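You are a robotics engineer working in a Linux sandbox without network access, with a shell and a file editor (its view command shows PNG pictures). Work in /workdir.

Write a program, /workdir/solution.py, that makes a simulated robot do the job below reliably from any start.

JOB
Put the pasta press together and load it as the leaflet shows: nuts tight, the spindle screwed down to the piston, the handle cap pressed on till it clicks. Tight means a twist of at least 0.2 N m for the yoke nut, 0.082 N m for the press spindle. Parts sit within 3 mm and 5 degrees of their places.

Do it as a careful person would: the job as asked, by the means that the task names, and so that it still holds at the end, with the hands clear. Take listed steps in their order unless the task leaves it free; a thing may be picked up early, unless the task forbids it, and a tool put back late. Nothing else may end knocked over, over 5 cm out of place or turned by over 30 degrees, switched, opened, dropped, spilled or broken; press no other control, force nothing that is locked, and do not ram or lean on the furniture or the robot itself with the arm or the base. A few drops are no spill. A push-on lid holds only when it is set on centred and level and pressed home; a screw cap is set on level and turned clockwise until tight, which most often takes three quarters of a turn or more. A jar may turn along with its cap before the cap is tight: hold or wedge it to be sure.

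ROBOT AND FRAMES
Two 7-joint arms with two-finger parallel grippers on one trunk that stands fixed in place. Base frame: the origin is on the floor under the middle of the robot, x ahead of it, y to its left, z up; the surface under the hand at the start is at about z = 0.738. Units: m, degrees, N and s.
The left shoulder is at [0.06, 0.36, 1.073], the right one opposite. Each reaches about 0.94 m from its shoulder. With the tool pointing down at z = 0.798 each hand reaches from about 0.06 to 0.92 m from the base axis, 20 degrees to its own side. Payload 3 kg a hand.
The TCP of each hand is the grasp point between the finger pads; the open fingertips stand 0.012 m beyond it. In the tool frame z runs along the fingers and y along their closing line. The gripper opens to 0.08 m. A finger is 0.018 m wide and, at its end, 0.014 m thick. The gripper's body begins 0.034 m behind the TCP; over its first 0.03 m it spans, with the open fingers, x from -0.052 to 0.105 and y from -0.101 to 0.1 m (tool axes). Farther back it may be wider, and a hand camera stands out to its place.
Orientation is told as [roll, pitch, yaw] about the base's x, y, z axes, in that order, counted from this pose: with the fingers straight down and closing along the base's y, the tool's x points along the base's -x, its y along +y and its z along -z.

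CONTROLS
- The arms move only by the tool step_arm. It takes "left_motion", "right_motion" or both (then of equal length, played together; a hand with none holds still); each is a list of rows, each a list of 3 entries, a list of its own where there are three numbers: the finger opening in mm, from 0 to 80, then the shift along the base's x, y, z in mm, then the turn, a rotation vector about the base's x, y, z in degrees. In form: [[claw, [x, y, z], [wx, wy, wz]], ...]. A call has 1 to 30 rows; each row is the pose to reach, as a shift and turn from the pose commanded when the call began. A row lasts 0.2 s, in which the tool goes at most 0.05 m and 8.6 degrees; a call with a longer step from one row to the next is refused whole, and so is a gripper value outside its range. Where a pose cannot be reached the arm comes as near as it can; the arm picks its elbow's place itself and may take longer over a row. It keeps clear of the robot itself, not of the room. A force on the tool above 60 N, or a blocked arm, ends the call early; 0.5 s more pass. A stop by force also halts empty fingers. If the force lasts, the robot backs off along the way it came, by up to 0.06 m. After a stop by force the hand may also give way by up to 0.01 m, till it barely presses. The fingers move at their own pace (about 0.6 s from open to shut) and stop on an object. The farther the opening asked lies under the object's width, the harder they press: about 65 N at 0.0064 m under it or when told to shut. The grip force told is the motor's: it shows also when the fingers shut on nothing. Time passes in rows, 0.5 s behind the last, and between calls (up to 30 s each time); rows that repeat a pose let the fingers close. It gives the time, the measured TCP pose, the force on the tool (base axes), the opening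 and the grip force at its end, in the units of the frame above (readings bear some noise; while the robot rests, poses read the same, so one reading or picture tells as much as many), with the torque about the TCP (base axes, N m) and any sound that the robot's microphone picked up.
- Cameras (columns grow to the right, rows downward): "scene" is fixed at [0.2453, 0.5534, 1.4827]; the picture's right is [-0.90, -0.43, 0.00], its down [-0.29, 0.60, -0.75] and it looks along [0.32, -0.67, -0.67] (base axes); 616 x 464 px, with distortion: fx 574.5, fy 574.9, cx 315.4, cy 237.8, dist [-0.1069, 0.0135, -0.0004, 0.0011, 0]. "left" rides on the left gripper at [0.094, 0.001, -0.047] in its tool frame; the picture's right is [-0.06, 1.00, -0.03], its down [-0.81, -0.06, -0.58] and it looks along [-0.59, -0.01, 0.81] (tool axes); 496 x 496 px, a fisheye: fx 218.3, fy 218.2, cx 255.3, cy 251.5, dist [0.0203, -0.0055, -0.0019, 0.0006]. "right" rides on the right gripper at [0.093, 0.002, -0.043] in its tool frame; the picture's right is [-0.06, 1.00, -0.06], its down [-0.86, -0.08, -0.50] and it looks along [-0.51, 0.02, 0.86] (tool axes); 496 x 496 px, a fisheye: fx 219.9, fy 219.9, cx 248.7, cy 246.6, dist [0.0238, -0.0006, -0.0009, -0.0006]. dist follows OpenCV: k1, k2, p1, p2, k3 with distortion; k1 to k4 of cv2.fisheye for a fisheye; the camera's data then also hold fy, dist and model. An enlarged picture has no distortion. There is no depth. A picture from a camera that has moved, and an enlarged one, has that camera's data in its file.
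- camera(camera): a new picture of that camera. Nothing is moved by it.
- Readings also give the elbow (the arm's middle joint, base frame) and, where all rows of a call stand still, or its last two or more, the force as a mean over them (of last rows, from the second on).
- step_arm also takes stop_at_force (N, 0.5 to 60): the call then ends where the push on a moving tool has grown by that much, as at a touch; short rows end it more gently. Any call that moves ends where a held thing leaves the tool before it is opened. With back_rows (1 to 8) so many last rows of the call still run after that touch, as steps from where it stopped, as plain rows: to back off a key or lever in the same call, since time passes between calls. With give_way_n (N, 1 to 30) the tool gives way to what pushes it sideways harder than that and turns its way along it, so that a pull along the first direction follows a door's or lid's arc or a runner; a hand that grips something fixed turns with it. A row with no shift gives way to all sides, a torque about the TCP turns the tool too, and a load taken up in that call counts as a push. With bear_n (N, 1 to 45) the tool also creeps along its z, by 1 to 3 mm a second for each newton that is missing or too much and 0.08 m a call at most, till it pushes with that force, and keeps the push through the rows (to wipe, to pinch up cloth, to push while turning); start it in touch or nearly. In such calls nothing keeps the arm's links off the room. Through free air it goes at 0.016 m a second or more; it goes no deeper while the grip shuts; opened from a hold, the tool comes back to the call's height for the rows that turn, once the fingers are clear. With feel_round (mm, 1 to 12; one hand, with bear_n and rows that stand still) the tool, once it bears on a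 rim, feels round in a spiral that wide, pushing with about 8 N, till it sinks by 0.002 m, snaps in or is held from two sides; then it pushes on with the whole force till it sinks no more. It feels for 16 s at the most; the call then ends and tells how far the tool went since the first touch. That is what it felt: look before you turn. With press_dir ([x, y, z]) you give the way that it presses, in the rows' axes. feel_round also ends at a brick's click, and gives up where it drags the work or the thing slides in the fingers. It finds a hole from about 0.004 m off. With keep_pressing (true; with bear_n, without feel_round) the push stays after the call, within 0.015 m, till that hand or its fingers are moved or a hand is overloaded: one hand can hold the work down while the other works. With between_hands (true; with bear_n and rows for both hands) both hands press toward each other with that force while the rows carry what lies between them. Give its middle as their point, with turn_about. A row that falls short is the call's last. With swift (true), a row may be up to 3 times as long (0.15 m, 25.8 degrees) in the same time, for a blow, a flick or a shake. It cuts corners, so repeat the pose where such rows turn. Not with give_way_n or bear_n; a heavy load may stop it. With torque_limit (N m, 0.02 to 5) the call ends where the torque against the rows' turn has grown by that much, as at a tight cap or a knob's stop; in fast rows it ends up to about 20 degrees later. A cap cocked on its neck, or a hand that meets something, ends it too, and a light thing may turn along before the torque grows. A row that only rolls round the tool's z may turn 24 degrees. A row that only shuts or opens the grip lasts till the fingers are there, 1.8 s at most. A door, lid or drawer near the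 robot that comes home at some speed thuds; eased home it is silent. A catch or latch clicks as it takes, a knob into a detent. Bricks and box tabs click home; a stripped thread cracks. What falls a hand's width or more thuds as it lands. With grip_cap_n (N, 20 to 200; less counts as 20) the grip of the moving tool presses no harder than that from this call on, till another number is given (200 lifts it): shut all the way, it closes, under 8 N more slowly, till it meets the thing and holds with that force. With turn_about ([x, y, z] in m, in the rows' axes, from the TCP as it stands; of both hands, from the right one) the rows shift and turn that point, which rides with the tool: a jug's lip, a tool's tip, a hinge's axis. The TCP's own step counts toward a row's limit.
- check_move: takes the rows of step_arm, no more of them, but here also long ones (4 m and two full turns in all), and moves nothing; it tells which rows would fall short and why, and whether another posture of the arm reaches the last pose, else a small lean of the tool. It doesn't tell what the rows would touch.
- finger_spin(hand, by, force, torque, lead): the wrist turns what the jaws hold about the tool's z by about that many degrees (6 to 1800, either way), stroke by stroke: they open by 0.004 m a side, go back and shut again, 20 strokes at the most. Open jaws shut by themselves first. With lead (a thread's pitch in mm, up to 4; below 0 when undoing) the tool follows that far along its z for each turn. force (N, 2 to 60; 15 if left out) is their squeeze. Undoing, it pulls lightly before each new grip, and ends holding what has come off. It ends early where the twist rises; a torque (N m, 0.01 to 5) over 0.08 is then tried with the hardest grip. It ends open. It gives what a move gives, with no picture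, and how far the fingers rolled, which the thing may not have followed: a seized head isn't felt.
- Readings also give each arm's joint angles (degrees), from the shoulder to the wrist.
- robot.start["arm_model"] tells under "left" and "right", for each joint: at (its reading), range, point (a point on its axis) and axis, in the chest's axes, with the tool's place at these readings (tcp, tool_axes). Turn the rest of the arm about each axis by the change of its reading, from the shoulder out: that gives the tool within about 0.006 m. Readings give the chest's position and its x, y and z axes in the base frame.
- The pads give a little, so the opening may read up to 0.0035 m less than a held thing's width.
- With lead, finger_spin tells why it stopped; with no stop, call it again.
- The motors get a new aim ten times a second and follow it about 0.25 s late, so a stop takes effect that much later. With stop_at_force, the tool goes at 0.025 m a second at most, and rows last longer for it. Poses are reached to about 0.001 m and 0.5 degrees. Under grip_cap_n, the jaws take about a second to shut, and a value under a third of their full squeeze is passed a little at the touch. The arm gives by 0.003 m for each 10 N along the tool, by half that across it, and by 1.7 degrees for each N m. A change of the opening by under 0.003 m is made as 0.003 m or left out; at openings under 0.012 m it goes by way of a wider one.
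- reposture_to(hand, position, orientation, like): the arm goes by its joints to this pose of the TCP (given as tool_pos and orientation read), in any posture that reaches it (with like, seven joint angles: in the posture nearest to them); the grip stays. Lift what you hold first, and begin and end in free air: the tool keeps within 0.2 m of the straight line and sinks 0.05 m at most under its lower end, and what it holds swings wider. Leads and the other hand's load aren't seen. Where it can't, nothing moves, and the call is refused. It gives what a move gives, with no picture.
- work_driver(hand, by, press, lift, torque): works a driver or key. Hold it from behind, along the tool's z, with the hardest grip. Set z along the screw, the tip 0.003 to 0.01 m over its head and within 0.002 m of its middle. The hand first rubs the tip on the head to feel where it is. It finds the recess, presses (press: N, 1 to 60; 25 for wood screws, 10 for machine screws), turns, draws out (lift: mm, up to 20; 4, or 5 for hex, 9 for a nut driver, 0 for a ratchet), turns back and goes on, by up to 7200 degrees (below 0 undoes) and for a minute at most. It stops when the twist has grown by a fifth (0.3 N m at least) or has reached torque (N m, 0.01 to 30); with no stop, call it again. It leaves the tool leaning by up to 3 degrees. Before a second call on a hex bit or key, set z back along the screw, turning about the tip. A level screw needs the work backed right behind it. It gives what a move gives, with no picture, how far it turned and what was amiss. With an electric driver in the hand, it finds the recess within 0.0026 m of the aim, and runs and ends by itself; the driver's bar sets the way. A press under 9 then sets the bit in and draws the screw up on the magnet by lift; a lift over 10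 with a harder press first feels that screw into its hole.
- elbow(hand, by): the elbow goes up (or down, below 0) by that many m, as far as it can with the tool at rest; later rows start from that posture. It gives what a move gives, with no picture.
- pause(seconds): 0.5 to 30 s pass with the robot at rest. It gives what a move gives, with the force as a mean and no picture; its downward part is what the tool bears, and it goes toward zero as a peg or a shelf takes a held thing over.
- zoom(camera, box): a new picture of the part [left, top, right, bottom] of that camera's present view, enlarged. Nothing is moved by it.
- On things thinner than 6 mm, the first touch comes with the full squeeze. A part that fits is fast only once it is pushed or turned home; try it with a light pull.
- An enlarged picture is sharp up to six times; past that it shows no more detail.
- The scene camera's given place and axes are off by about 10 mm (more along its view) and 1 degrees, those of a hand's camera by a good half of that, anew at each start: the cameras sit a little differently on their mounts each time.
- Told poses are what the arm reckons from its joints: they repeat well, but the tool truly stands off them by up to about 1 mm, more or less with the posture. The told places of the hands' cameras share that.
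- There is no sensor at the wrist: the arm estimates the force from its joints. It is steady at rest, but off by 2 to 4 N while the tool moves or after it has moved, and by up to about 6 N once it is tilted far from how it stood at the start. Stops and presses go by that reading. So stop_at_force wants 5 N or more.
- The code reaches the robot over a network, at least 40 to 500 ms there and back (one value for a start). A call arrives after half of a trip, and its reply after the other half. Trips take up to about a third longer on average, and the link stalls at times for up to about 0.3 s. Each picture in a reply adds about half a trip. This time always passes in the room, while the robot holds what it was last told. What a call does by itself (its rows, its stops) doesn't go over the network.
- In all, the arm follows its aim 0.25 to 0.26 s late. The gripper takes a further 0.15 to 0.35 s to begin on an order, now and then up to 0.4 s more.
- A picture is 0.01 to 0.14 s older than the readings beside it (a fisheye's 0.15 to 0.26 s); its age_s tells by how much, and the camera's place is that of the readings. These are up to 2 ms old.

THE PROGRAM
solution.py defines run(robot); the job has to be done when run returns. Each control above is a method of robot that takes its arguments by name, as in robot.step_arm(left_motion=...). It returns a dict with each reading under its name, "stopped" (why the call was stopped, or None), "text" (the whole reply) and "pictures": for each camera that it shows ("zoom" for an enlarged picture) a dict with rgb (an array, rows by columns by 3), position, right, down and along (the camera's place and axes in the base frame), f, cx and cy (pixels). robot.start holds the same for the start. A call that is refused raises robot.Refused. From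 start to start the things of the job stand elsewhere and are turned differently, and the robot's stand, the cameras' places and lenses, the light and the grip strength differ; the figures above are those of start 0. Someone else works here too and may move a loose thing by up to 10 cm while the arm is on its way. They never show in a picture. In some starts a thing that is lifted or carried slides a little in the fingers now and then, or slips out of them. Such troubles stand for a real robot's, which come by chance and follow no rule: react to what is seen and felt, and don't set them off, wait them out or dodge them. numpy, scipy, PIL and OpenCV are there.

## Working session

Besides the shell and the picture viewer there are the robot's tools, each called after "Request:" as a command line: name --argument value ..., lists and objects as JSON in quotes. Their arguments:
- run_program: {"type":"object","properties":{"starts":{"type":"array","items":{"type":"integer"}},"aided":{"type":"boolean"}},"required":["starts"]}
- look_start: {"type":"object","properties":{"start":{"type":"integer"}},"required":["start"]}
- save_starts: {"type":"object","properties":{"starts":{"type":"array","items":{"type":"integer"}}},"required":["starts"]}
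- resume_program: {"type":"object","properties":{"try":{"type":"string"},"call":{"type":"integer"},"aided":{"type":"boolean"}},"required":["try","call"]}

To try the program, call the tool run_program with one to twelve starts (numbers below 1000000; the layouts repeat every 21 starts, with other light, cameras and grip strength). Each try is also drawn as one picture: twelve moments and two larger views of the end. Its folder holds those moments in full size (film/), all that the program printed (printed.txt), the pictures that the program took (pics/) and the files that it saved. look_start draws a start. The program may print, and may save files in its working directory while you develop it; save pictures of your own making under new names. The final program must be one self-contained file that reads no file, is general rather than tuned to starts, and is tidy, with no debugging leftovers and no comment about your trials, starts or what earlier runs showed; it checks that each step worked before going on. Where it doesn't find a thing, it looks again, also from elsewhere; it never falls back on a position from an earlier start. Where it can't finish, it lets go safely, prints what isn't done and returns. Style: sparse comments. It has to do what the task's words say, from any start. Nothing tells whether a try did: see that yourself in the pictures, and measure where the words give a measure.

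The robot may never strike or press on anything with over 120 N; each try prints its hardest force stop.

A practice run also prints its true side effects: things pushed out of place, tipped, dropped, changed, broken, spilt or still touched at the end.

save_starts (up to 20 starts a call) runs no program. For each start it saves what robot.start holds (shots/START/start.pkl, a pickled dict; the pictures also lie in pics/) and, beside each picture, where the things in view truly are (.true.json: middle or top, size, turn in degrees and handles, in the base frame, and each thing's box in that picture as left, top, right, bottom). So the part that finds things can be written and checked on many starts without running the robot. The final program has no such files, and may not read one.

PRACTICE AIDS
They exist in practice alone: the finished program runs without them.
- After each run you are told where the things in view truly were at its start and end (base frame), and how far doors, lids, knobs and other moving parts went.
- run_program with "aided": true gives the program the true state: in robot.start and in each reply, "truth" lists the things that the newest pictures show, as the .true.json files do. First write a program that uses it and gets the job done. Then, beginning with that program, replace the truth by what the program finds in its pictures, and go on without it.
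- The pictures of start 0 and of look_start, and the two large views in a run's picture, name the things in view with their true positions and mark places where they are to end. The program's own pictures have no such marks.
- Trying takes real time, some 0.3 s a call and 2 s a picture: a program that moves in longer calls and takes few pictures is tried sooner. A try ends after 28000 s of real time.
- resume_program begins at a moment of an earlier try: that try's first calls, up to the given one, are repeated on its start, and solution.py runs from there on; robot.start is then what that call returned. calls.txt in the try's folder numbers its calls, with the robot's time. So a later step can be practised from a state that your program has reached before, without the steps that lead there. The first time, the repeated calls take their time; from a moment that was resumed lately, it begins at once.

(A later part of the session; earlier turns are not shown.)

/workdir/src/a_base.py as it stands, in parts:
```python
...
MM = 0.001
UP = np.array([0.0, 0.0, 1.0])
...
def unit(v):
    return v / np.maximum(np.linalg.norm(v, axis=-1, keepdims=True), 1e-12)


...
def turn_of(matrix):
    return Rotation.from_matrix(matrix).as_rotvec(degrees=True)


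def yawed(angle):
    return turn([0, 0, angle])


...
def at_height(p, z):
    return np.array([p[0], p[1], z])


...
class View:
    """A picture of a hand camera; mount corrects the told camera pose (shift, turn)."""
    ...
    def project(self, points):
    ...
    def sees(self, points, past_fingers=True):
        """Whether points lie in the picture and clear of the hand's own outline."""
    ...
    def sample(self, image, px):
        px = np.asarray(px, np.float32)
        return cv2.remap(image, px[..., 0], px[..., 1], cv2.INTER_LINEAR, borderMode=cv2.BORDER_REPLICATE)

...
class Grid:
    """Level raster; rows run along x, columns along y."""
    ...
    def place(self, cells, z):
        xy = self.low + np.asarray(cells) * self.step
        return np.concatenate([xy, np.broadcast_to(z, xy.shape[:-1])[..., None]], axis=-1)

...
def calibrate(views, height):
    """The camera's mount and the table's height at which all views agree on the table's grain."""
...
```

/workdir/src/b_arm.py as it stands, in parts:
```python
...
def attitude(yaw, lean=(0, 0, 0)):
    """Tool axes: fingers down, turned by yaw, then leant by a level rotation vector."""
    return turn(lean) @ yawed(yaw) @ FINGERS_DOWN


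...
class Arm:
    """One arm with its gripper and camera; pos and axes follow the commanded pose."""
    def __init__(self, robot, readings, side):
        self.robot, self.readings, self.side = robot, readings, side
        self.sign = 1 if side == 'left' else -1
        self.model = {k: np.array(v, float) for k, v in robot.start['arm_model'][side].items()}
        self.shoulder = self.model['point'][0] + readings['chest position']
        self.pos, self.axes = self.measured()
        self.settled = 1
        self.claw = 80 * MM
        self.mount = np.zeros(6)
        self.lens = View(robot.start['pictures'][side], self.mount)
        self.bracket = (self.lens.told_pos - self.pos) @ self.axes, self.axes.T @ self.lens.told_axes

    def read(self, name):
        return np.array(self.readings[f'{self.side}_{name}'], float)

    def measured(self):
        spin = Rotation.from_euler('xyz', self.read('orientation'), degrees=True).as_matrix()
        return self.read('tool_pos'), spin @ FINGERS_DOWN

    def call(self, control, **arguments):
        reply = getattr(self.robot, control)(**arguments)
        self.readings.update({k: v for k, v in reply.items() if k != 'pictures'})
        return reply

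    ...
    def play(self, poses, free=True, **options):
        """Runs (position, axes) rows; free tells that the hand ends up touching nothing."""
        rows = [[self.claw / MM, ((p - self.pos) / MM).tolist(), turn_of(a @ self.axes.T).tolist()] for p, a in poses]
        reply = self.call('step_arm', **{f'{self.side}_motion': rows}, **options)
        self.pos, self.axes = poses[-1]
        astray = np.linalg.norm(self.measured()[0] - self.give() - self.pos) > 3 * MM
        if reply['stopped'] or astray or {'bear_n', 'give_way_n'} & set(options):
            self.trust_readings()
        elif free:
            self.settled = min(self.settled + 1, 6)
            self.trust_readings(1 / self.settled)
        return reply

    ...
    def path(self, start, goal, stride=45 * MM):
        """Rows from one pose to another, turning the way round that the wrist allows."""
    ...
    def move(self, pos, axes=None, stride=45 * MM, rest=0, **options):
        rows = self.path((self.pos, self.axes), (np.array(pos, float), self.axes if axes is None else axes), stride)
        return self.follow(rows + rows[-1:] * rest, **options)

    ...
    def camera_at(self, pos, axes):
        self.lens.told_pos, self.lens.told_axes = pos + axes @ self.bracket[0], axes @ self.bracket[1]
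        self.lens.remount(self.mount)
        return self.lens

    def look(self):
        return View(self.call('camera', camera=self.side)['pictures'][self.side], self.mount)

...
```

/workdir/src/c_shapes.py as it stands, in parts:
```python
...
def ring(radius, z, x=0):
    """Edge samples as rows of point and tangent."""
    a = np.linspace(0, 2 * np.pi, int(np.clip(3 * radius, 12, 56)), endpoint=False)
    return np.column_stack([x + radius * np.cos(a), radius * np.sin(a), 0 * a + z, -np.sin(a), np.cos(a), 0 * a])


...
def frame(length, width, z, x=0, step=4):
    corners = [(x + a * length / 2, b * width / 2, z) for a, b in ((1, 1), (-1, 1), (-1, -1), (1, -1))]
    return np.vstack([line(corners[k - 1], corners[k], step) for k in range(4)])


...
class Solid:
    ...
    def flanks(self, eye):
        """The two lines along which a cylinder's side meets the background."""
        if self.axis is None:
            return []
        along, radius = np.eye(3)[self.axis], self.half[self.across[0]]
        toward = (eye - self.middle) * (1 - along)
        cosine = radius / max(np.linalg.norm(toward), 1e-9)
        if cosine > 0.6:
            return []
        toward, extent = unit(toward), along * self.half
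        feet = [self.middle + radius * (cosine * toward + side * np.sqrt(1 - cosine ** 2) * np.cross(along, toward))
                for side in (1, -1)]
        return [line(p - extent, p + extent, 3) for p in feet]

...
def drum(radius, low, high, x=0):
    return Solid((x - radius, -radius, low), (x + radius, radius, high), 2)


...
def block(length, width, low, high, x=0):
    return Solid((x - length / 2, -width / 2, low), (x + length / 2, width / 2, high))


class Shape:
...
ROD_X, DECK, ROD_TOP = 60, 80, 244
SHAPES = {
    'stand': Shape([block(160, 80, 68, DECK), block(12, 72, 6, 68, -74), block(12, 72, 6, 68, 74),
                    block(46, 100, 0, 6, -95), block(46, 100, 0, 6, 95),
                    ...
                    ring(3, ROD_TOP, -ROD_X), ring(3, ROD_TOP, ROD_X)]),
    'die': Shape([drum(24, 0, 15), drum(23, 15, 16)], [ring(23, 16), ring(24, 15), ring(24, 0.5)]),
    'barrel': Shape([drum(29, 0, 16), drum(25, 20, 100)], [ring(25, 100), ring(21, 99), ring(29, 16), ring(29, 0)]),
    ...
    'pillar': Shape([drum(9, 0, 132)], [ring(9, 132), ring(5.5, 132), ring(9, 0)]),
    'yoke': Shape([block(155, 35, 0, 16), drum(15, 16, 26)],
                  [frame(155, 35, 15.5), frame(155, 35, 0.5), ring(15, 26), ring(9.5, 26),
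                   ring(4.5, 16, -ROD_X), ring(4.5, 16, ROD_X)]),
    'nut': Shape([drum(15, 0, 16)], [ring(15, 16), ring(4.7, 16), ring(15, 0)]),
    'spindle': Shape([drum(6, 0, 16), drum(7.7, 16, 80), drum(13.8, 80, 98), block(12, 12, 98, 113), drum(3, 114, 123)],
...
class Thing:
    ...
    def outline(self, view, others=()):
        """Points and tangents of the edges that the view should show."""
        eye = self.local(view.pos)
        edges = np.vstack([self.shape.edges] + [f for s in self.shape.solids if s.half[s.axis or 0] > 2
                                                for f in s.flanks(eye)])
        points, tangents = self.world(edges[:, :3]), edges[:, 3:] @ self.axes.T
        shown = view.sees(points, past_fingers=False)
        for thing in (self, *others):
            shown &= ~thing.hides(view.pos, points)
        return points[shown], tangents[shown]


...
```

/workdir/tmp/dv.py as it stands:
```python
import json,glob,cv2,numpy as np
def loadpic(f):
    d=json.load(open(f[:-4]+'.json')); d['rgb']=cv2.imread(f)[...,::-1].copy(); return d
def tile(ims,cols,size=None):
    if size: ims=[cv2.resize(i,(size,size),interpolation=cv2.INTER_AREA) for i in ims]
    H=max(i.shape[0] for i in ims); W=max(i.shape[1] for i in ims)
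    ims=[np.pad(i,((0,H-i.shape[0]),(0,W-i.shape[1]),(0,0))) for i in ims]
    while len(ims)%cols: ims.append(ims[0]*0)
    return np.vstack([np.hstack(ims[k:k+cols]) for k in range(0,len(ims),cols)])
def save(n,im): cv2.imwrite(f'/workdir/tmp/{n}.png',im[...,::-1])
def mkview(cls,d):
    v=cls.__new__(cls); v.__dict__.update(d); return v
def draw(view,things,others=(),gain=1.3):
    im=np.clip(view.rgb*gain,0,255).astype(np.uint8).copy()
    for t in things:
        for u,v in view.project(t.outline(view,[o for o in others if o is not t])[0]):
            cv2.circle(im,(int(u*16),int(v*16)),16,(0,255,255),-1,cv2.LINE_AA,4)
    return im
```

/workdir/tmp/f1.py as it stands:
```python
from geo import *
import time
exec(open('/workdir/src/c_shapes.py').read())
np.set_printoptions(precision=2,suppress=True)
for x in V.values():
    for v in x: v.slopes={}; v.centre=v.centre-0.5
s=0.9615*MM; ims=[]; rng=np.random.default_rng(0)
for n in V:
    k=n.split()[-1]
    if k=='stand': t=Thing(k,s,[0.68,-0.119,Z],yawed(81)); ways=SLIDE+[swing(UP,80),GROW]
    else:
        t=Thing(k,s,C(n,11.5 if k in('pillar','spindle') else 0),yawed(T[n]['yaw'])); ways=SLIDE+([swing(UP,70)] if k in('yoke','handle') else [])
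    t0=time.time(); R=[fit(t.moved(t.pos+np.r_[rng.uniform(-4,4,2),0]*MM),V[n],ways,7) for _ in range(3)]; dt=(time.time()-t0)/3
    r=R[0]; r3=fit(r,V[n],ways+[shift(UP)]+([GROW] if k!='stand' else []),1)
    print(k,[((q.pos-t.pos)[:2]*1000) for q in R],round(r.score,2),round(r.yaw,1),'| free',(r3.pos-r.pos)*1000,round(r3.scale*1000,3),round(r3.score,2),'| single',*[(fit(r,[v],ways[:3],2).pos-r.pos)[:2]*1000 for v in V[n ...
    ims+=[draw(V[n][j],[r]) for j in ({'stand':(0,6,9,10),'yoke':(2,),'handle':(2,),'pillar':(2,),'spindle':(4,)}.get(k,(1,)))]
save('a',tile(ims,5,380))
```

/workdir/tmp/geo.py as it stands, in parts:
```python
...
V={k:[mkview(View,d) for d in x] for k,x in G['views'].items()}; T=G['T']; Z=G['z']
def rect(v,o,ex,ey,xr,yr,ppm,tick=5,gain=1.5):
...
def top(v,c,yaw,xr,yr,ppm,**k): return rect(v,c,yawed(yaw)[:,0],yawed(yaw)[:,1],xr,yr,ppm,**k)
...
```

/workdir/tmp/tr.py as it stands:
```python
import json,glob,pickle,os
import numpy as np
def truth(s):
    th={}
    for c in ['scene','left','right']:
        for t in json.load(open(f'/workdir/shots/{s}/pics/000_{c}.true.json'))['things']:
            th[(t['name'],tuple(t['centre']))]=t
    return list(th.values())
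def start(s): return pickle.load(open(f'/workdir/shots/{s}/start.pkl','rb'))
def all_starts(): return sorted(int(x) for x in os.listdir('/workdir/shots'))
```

View /workdir/tmp/a.png

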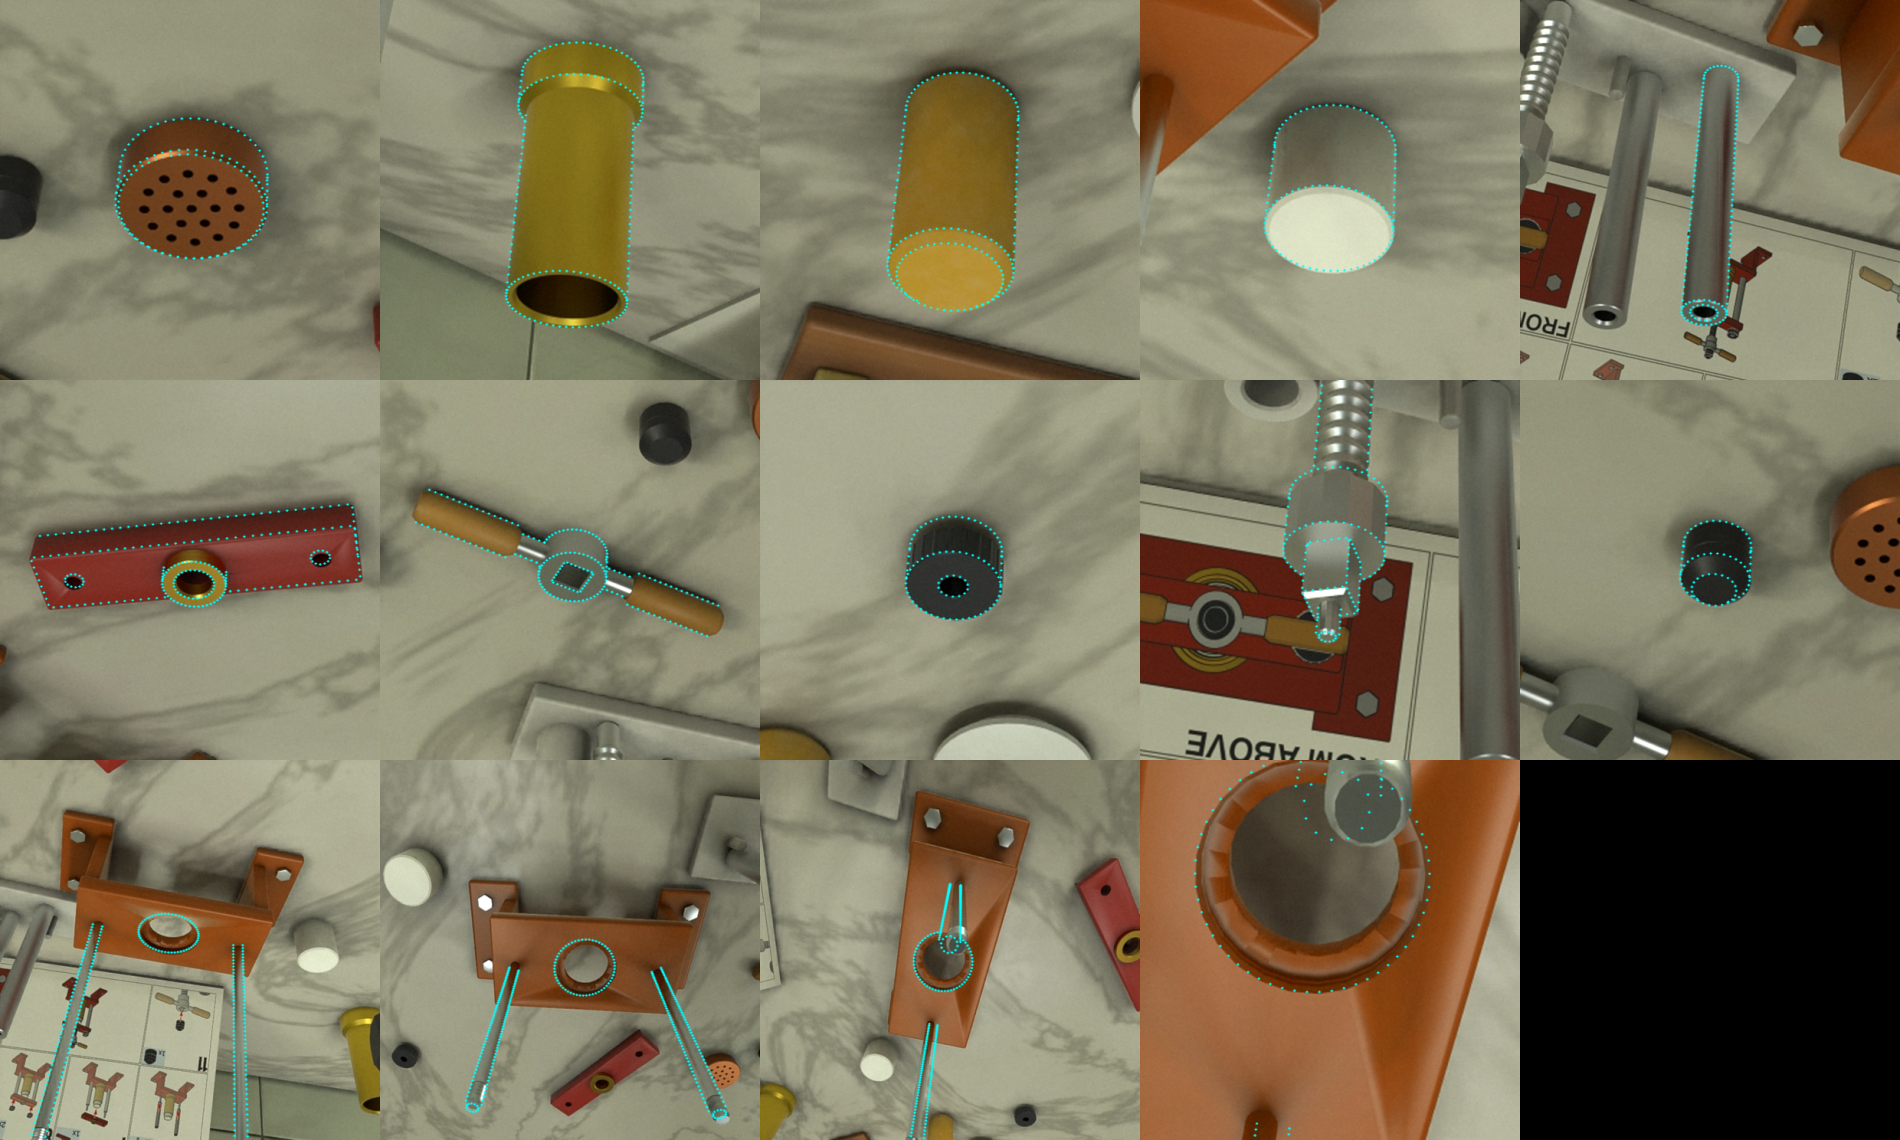

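```bash
cd /workdir && cat > tmp/g2.py <<'E'
from geo import *
S=V['stand']; c=np.array([0.6799,-0.119,Z]); y=81.2
ex=yawed(y)[:,0]; ey=yawed(y)[:,1]
ims=[top(S[6],c+UP*0.077,y,(-115,115),(-55,55),3.5),top(S[6],c+UP*0.006,y,(-115,115),(-55,55),3.5),
 rect(S[0],c+ey*0.0375,ex,UP,(-115,115),(-15,95),3.5,gain=2.2),top(S[9],c+UP*0.006,y,(-115,115),(-55,55),3.5)]
save('a',tile(ims,2))
E
cd tmp && python3 g2.py
```

```text
(no output)
```

View /workdir/tmp/a.png

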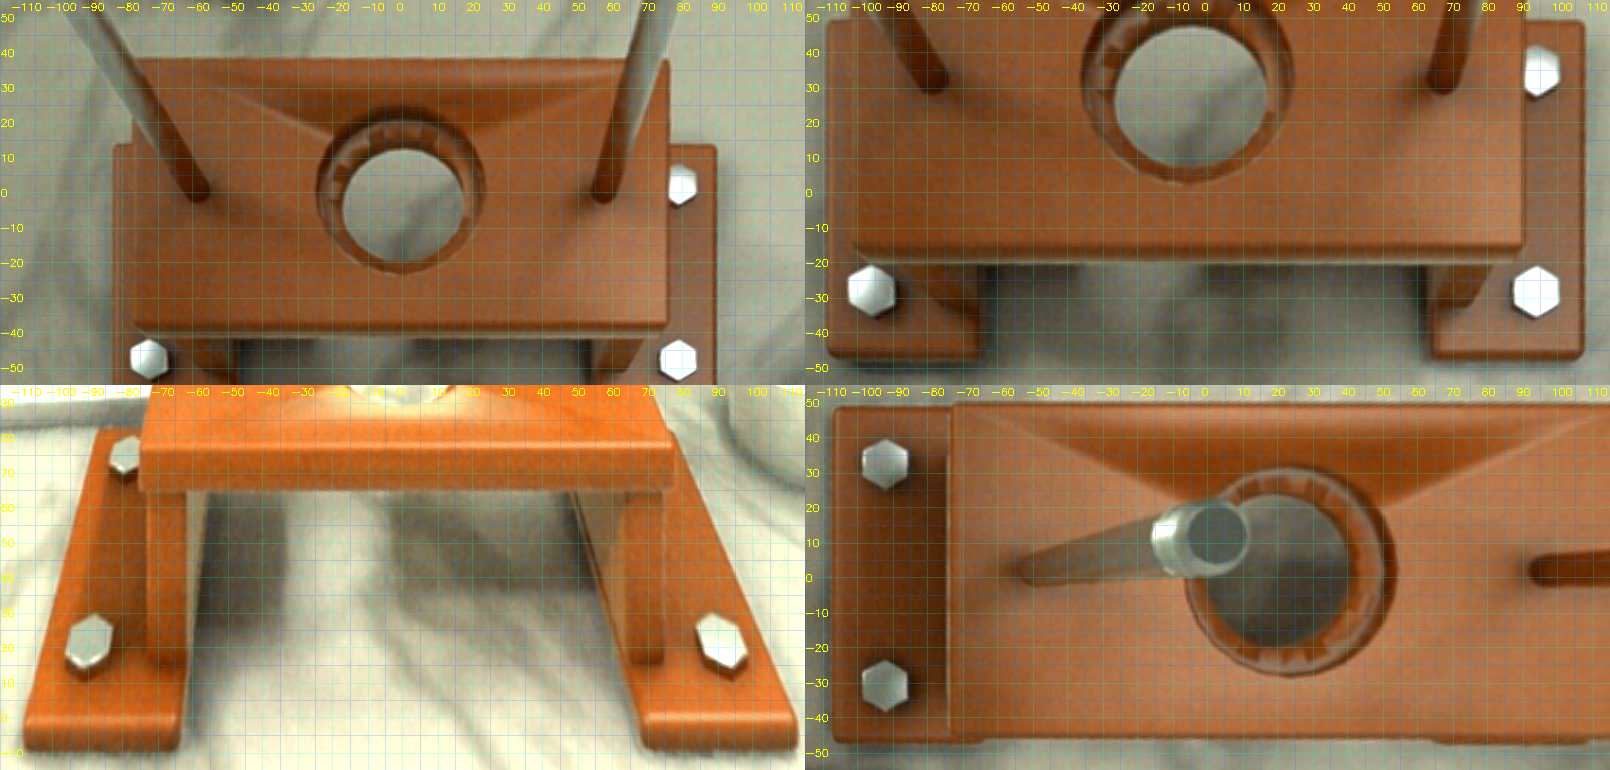

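```bash
cd /workdir && python3 - <<'E'
s=open('src/c_shapes.py').read()
a=s.index("    'stand': Shape("); b=s.index("    'die': Shape(")
s=s[:a]+"""    'stand': Shape([block(159, 79, 68, DECK - 0.4), block(12, 64, 8, 68, -72), block(12, 64, 8, 68, 72),
                    block(43, 99, 0, 7.6, -88), block(43, 99, 0, 7.6, 88),
                    drum(4, DECK, ROD_TOP - 2, -ROD_X), drum(4, DECK, ROD_TOP - 2, ROD_X)],
                   [frame(159, 79, DECK - 0.4), ring(25.2, DECK), frame(43, 99, 7.6, -88, 6), frame(43, 99, 7.6, 88, 6),
                    ring(3, ROD_TOP, -ROD_X), ring(3, ROD_TOP, ROD_X)]),
"""+s[b:]
s=s.replace("""block(155, 35, 0, 16), drum(15, 16, 26)],
                  [frame(155, 35, 15.5), frame(155, 35, 0.5),""","""block(155.4, 35.4, 0, 15.8), drum(15, 16, 26)],
                  [frame(155.4, 35.4, 15.7), frame(155.4, 35.4, 0.3),""")
s=s.replace("Shape([drum(15, 0, 16)], [ring(15, 16), ring(4.7, 16), ring(15, 0)])","Shape([drum(14.8, 0, 16)], [ring(14.7, 16), ring(4.6, 16), ring(14.8, 0)])")
s=s.replace("""[f for s in self.shape.solids if s.half[s.axis or 0] > 2
                                                for f in s.flanks(eye)])""","[f for s in self.shape.solids for f in s.flanks(eye)])")
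s=s.replace("""        if self.axis is None:
            return []""","""        if self.axis is None or self.half[self.axis] < 2:
            return []""")
open('src/c_shapes.py','w').write(s)
s=open('src/b_arm.py').read()
a=s.index("    def look(self):")
s=s[:a]+'''    def come_to_rest(self):
        for _ in range(4):
            if self.resting:
                break
            pos, axes = self.measured()
            self.call('pause', seconds=0.5)
            self.resting = (np.linalg.norm(self.measured()[0] - pos) < 0.2 * MM
                            and np.linalg.norm(turn_of(self.measured()[1] @ axes.T)) < 0.12)

    def enlarge(self, low, high):
        self.come_to_rest()
        box = np.r_[np.maximum(low, 0), np.minimum(high, self.lens.rgb.shape[1::-1])]
        reply = self.call('zoom', camera=self.side, box=[int(round(v)) for v in box])
        return View(reply['pictures']['zoom'], self.mount)

    def overview(self):
        """A wide picture of what lies under and ahead of the hand."""
        return self.enlarge(*(self.lens.centre + self.lens.focal * corner for corner in ((-0.6, -0.88), (0.6, 0.3))))

    def zoom(self, centre, radius):
        """An enlarged picture of a ball round a point."""
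        lens = self.camera_at(*self.measured())
        sight = unit(centre - lens.pos)
        across = unit(np.cross(lens.axes[:, 1], sight))
        px = lens.project(centre + radius * np.array([across, -across, np.cross(sight, across), np.cross(across, sight)]))
        middle = np.clip((px.min(axis=0) + px.max(axis=0)) / 2, 30, np.array(lens.rgb.shape[1::-1]) - 30)
        half = np.clip(np.ptp(px, axis=0) / 2, 28, 130)
        return self.enlarge(middle - half, middle + half)
'''
s=s.replace("        self.settled = 1\n        self.claw","        self.settled, self.resting = 1, True\n        self.claw")
s=s.replace("        self.pos, self.axes = poses[-1]\n","        self.pos, self.axes = poses[-1]\n        self.resting = False\n")
open('src/b_arm.py','w').write(s)
E
cat > tmp/x_survey.py <<'E'

def spot_stand(views, height):
    grid = Grid((0.45, -0.5), (0.85, 0.6), 4 * MM)
    points = grid.points(height + 0.07)
    votes, seen = 0, 0.3
    for view in views:
        rgb = view.sample(view.rgb, view.project(points)).astype(np.float32) + 5
        shown = view.sees(points, past_fingers=False)
        ratio = np.log(rgb[..., 0] / rgb[..., 1])
        votes, seen = votes + shown * (ratio > np.median(ratio) + 0.45), seen + shown
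    score = ndimage.uniform_filter(votes / seen, (22, 40))
    return grid.place(np.unravel_index(score.argmax(), score.shape), height)

SURVEY = [(-0.20, 0.27, 0, (0, 0)), (-0.02, 0.30, -100, (15, 0)), (0.03, 0.25, -180, (0, 0)), (0.03, 0.06, -170, (0, 0)),
          (-0.10, 0.10, -90, (25, 0)), (-0.16, 0.10, -90, (-22, 0)), (-0.15, 0.05, 0, (0, 25)), (-0.20, 0.12, 0, (0, -15)), (-0.12, 0.10, 70, (0, 0))]
import pickle
LOG=open('log.txt','w')
def log(*a): print(*a,file=LOG,flush=True)
def run(robot):
    np.set_printoptions(precision=4,suppress=True,linewidth=200)
    rd=dict(robot.start); L,R=Arm(robot,rd,'left'),Arm(robot,rd,'right')
    c=spot_stand([L.lens,R.lens],0.738); log(c)
    out={'c':c}
    for a,o in ((L,R),(R,L)):
        o.move([0.35,0.45*o.sign,1.15],attitude(0))
        V=[]
        for dx,dy,yaw,(lx,ly) in SURVEY:
            p=at_height(c+[dx,a.sign*dy,0],1.08); d=at_height(p-a.shoulder,0)
            p=p-unit(d)*max(0,np.linalg.norm(d)-(0.74-0.005*np.hypot(lx,ly)))
            a.move(p,attitude(a.sign*yaw,(a.sign*lx,ly,0)))
            V.append(a.overview()); log(a.read('joint angles'),(a.measured()[0]-p)*1000)
        a.mount,z,e=calibrate(V,0.738); log(a.mount,z,e)
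        out[a.side]=dict(mount=a.mount,z=z,views=[v.__dict__ for v in V],bracket=a.bracket)
    pickle.dump(out,open('survey.pkl','wb'))
    a.move([0.6,-0.36,1.0],attitude(0))
    for x in (0.85,0.855,0.86,0.865,0.87):
        log(x,robot.check_move(right_motion=[[80,((np.array([x,-0.36,0.866])-a.pos)*1000).tolist(),[0,0,0]]])['text'])
E
cat src/a_base.py src/b_arm.py tmp/x_survey.py > solution.py; python3 - <<'E'
import sys; sys.path.insert(0,'/workdir/tmp')
import os; os.chdir('/workdir/tmp')
from tr import *
exec(open('/workdir/solution.py').read())
print([ (s,spot_stand([View(start(s)['pictures'][h],np.zeros(6)) for h in ('left','right')],0.738)[:2].round(2).tolist()) for s in range(40)])
E
```

```text
[(0, [0.7, -0.07]), (1, [0.67, -0.12]), (2, [0.74, 0.07]), (3, [0.69, -0.02]), (4, [0.73, -0.12]), (5, [0.7, 0.1]), (6, [0.64, 0.14]), (7, [0.7, -0.08]), (8, [0.73, -0.11]), (9, [0.65, 0.1]), (10, [0.68, -0.06]), (11, [0.71, 0.3]), (12, [0.73, 0.2]), (13, [0.75, 0.19]), (14, [0.67, 0.02]), (15, [0.72, 0.09]), (16, [0.71, -0.17]), (17, [0.72, -0.02]), (18, [0.78, 0.15]), (19, [0.66, 0.07]), (20, [0.72, -0.18]), (21, [0.69, -0.07]), (22, [0.68, -0.12]), (23, [0.74, 0.07]), (24, [0.68, -0.02]), (25, [0.73, -0.12]), (26, [0.69, 0.1]), (27, [0.64, 0.15]), (28, [0.69, -0.07]), (29, [0.73, -0.1]), (30, [0.65, 0.09]), (31, [0.69, -0.06]), (32, [0.69, 0.29]), (33, [0.73, 0.2]), (34, [0.75, 0.18]), (35, [0.67, 0.02]), (36, [0.71, 0.09]), (37, [0.71, -0.16]), (38, [0.72, -0.02]), (39, [0.79, 0.15])]
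```

Request:
run_program --starts '[15,12]'

```text
start 15: the program ran to its end; ended at 106 s after 75 calls; force stops 0; side effects: none; picture: runs/007_start15/film.png
truly, at the start (base frame, m): bronze die middle [0.505, -0.163, 0.751], turned -24.0 degrees; press barrel middle [0.504, 0.022, 0.792], turned 148.0 degrees; roll of stiff dough middle [0.613, 0.343, 0.778], turned 41.0 degrees; press piston middle [0.612, 0.245, 0.762], turned 18.0 degrees; press pillar middle [0.709, -0.053, 0.82], turned -122.0 degrees; press pillar middle [0.713, -0.146, 0.82], turned -57.0 degrees; press yoke middle [0.577, -0.114, 0.756], turned 166.0 degrees; press handle middle [0.47, 0.19, 0.751], turned -112.0 degrees; yoke nut middle [0.836, 0.032, 0.751], turned -167.0 degrees; yoke nut middle [0.867, -0.027, 0.751], turned 78.0 degrees; press spindle middle [0.73, -0.184, 0.815], turned 85.0 degrees; handle cap middle [0.797, 0.191, 0.753], turned 141.0 degrees; peg board middle [0.723, -0.126, 0.764], turned -83.0 degrees
truly, at the end (base frame, m): bronze die middle [0.505, -0.163, 0.751], turned -24.0 degrees; press barrel middle [0.504, 0.022, 0.792], turned 148.0 degrees; roll of stiff dough middle [0.613, 0.343, 0.778], turned 41.0 degrees; press piston middle [0.612, 0.245, 0.762], turned 18.0 degrees; press pillar middle [0.709, -0.053, 0.82], turned -122.0 degrees; press pillar middle [0.713, -0.146, 0.82], turned -57.0 degrees; press yoke middle [0.577, -0.114, 0.756], turned 166.0 degrees; press handle middle [0.47, 0.19, 0.751], turned -112.0 degrees; yoke nut middle [0.836, 0.032, 0.751], turned -167.0 degrees; yoke nut middle [0.867, -0.027, 0.751], turned 78.0 degrees; press spindle middle [0.73, -0.184, 0.815], turned 85.0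 degrees; handle cap middle [0.797, 0.191, 0.753], turned 141.0 degrees; peg board middle [0.723, -0.126, 0.764], turned -83.0 degrees; sauce pot lid middle [0.545, 0.453, 0.758], turned -101.0 degrees; sauce pot middle [0.55, 0.543, 0.763], turned -77.0 degrees

start 12: the program ran to its end; ended at 108 s after 77 calls; force stops 0; side effects: none; picture: runs/007_start12/film.png
truly, at the start (base frame, m): bronze die middle [0.539, -0.097, 0.745], turned -106.0 degrees; press barrel middle [0.821, 0.301, 0.784], turned 100.0 degrees; roll of stiff dough middle [0.632, 0.141, 0.77], turned -98.0 degrees; press piston middle [0.597, 0.372, 0.755], turned 117.0 degrees; press pillar middle [0.887, 0.068, 0.811], turned 36.0 degrees; press pillar middle [0.87, 0.008, 0.811], turned 36.0 degrees; press yoke middle [0.595, 0.003, 0.75], turned -104.0 degrees; press handle middle [0.798, 0.517, 0.745], turned -3.0 degrees; yoke nut middle [0.478, 0.326, 0.745], turned 121.0 degrees; yoke nut middle [0.596, 0.234, 0.745], turned -56.0 degrees; press spindle middle [0.878, -0.045, 0.806], turned 90.0 degrees; handle cap middle [0.67, 0.203, 0.747], turned -167.0 degrees; sauce pot lid middle [0.527, 0.518, 0.751], turned -61.0 degrees; hard cheese cube middle [0.652, 0.536, 0.757], turned -86.0 degrees; sauce pot middle [0.559, 0.626, 0.76], turned -71.0 degrees; hard cheese cube middle [0.65, 0.588, 0.757], turned -94.0 degrees
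truly, at the end (base frame, m): bronze die middle [0.539, -0.097, 0.745], turned -106.0 degrees; press barrel middle [0.821, 0.301, 0.784], turned 100.0 degrees; roll of stiff dough middle [0.632, 0.141, 0.77], turned -98.0 degrees; press piston middle [0.597, 0.372, 0.755], turned 117.0 degrees; press pillar middle [0.887, 0.068, 0.811], turned 36.0 degrees; press pillar middle [0.87, 0.008, 0.811], turned 36.0 degrees; press yoke middle [0.595, 0.003, 0.75], turned -104.0 degrees; press handle middle [0.798, 0.517, 0.745], turned -3.0 degrees; yoke nut middle [0.478, 0.326, 0.745], turned 121.0 degrees; yoke nut middle [0.596, 0.234, 0.745], turned -56.0 degrees; press spindle middle [0.878, -0.045, 0.806], turned 90.0 degrees; handle cap middle [0.67, 0.203, 0.747], turned -167.0 degrees; sauce pot lid middle [0.527, 0.518, 0.751], turned -61.0 degrees
```

```bash
cd /workdir; cat runs/*_start15/log.txt | cut -c1-170; grep -v '\] \[' runs/*_start12/log.txt | head -3; python3 - <<'E'
import sys,pickle; sys.path.insert(0,'/workdir/tmp')
from dv import *
S=pickle.load(open(glob.glob('/workdir/runs/*_start15/survey.pkl')[-1],'rb'))
save('a',tile([v['rgb'] for h in ('left','right') for v in S[h]['views']],6,300))
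print(S['left']['views'][0]['focal'])
E
```

```text
[0.722 0.092 0.738]
[  2.3 -15.   -2.4 133.8  -0.7  61.1   0.3] [ 0.1  0.  -0.3]
[  2.9  16.3  -2.   96.2 -15.5  68.5 -93.1] [-0.4 -0.5 -0.1]
[  -7.6   26.4   11.6   81.    -5.5   73.1 -175.5] [-0.2  0.  -0.2]
[   6.9   33.9   14.4   69.6   -8.2   77.5 -149.4] [-0.2 -0.4 -0.3]
[ 20.6  11.9   3.4 101.7 -23.8  78.1 -58.5] [-0.2 -0.3  0.2]
[ 13.2  -5.7  -0.7 126.2  25.9  56.9 -91.2] [ 0.6 -0.4 -0.1]
[18.9 16.3  1.2 93.1  8.1 94.2 18.9] [-0.2 -0.5  0.1]
[ 20.6 -17.7  -1.5 140.7  -7.9  43.3  24.1] [-0.5 -0.5  0. ]
[ 15.7   2.9   1.6 113.6  -0.3  63.3  87.2] [ 0.   0.  -0.2]
[-0.0001 -0.0057 -0.0141  0.4759  0.1564  0.3942] 0.7436690833933727 0.0003194713660201749
[  7.3  -9.5  13.5 127.6   2.5  61.7  19.4] [-0.1 -1.6  1.2]
[  5.8  22.7  14.   86.6 -20.1  76.9 -75.2] [-0.2 -0.5  0.2]
[  -2.8   35.2   27.9   70.5  -16.1   77.8 -155.8] [-0.1  0.4  0.5]
[  12.7   40.6   27.7   61.6  -17.9   81.4 -132.7] [ 0.3506 -0.6945 -0.2   ]
[ 26.   21.8  15.   87.2 -24.2  89.  -45.1] [ 0.6105 -0.7161  0.3   ]
[ 12.    5.8  19.5 114.1  22.1  51.  -71.8] [ 0.  -0.3  0.5]
[24.5 26.2 11.7 79.8  9.1 95.  35.1] [-0.3087  0.2236  0.3   ]
[ 26.8  -2.5  10.8 123.7 -11.9  47.3  44.8] [-0.4  0.  -0.4]
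[ 27.1  17.    6.8  94.7  -2.2  68.5 104.5] [-0.4  0.3  0.1]
[-0.0049 -0.0073 -0.0064 -0.2535  0.0017  0.1976] 0.7436368289190108 0.00029674199633427127
0.85 every row is in reach
0.855 every row is in reach
0.86 every row is in reach
0.865 every row is in reach
0.87 every row is in reach
[0.726 0.204 0.738]
[ 0.001  -0.006  -0.0044 -0.0808  0.3063  0.5965] 0.7374554328480213 0.00030453058424231524
[-0.0069  0.0052  0.0074 -0.8345  0.1178 -0.0795] 0.7373639404236166 0.00021314787715760188
[230.1 230.1]
```

View /workdir/tmp/a.png

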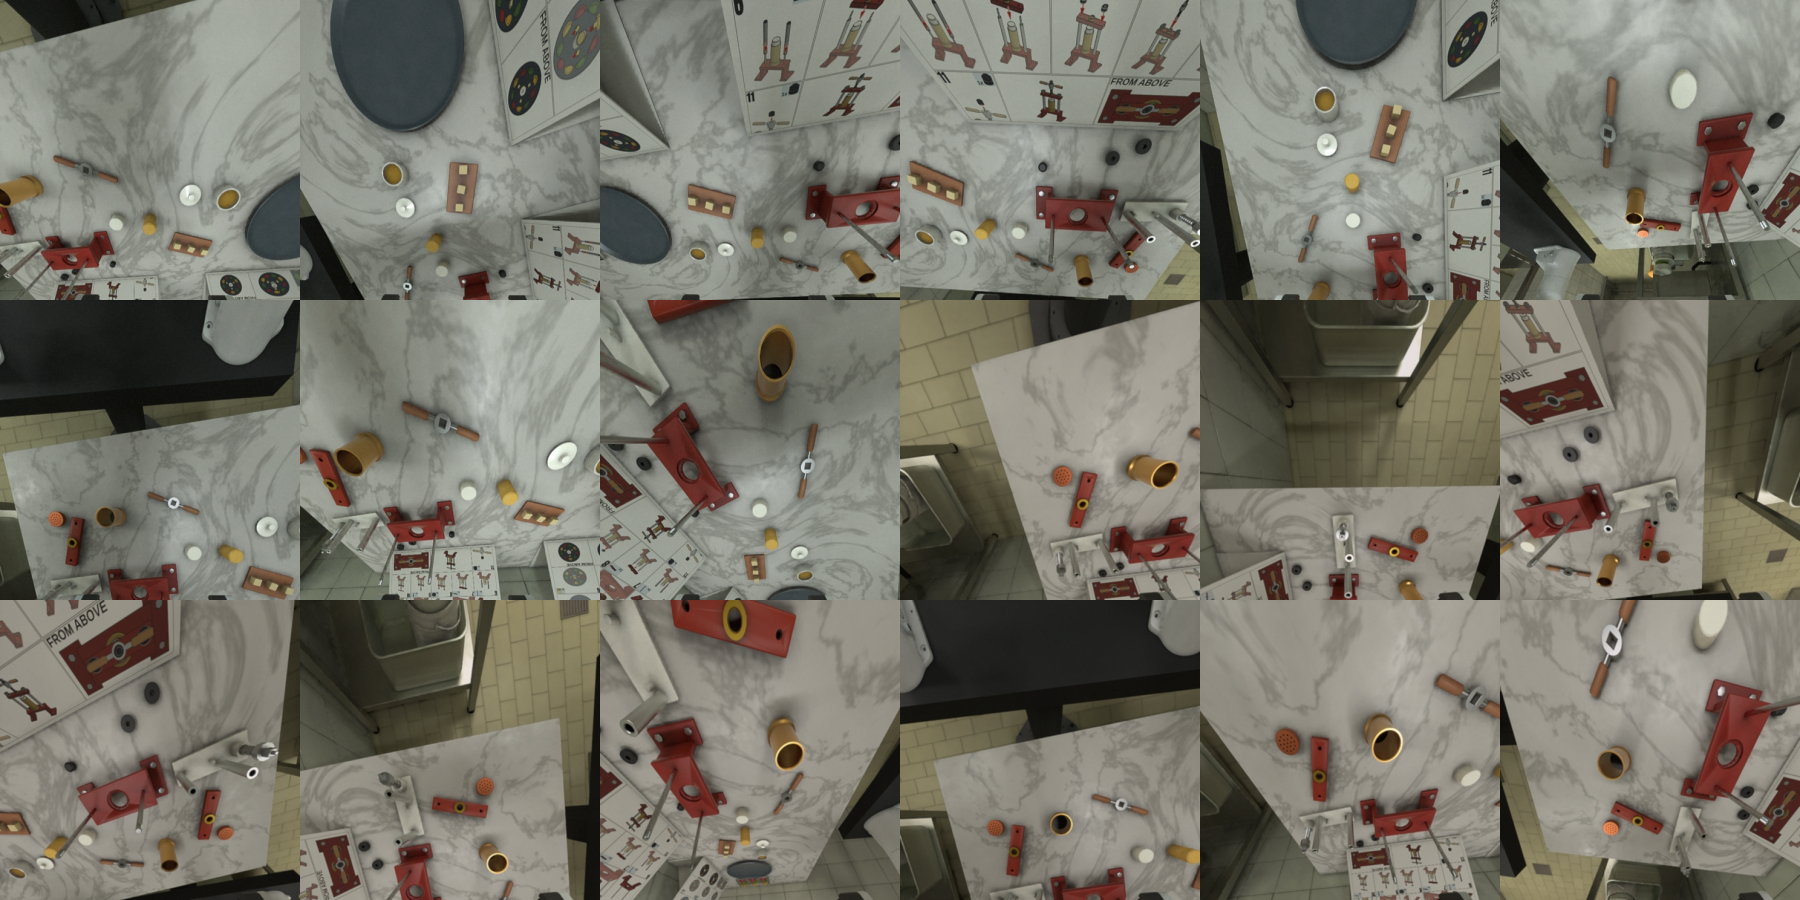

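```bash
cd /workdir && python3 - <<'E'
s=open('src/b_arm.py').read()
s=s.replace("""        return self.enlarge(*(self.lens.centre + self.lens.focal * corner for corner in ((-0.6, -0.88), (0.6, 0.3))))
""","""        lens = self.camera_at(*self.measured())
        middle = lens.project(lens.pos + lens.axes[:, 2] - UP)
        middle[1] = max(middle[1], lens.centre[1] - 0.3 * lens.focal[1])
        return self.enlarge(middle - 0.6 * lens.focal, middle + 0.6 * lens.focal)
""")
open('src/b_arm.py','w').write(s)
s=open('tmp/x_survey.py').read()
a=s.index("    for x in (0.85,")
s=s[:a]+"""    for x in (0.875,0.88,0.89):
        log(x,robot.check_move(right_motion=[[80,((np.array([x,-0.36,0.866])-a.pos)*1000).tolist(),[0,0,0]]])['text'])
    for x in (0.78,0.8,0.81,0.815,0.82,0.825,0.83,0.835,0.8,0.7):
        r=a.move([x,-0.36,1.10],attitude(0),rest=2); log(x,round(np.hypot(x-0.148,1.307-1.073),4),(a.measured()[0]-[x,-0.36,1.1])*1000,a.read('orientation'),a.read('joint angles'),a.read('contact_force'),r['stopped'],r['clock'])
"""
open('tmp/x_survey.py','w').write(s)
E
cat src/a_base.py src/b_arm.py tmp/x_survey.py > solution.py
```

```text
(no output)
```

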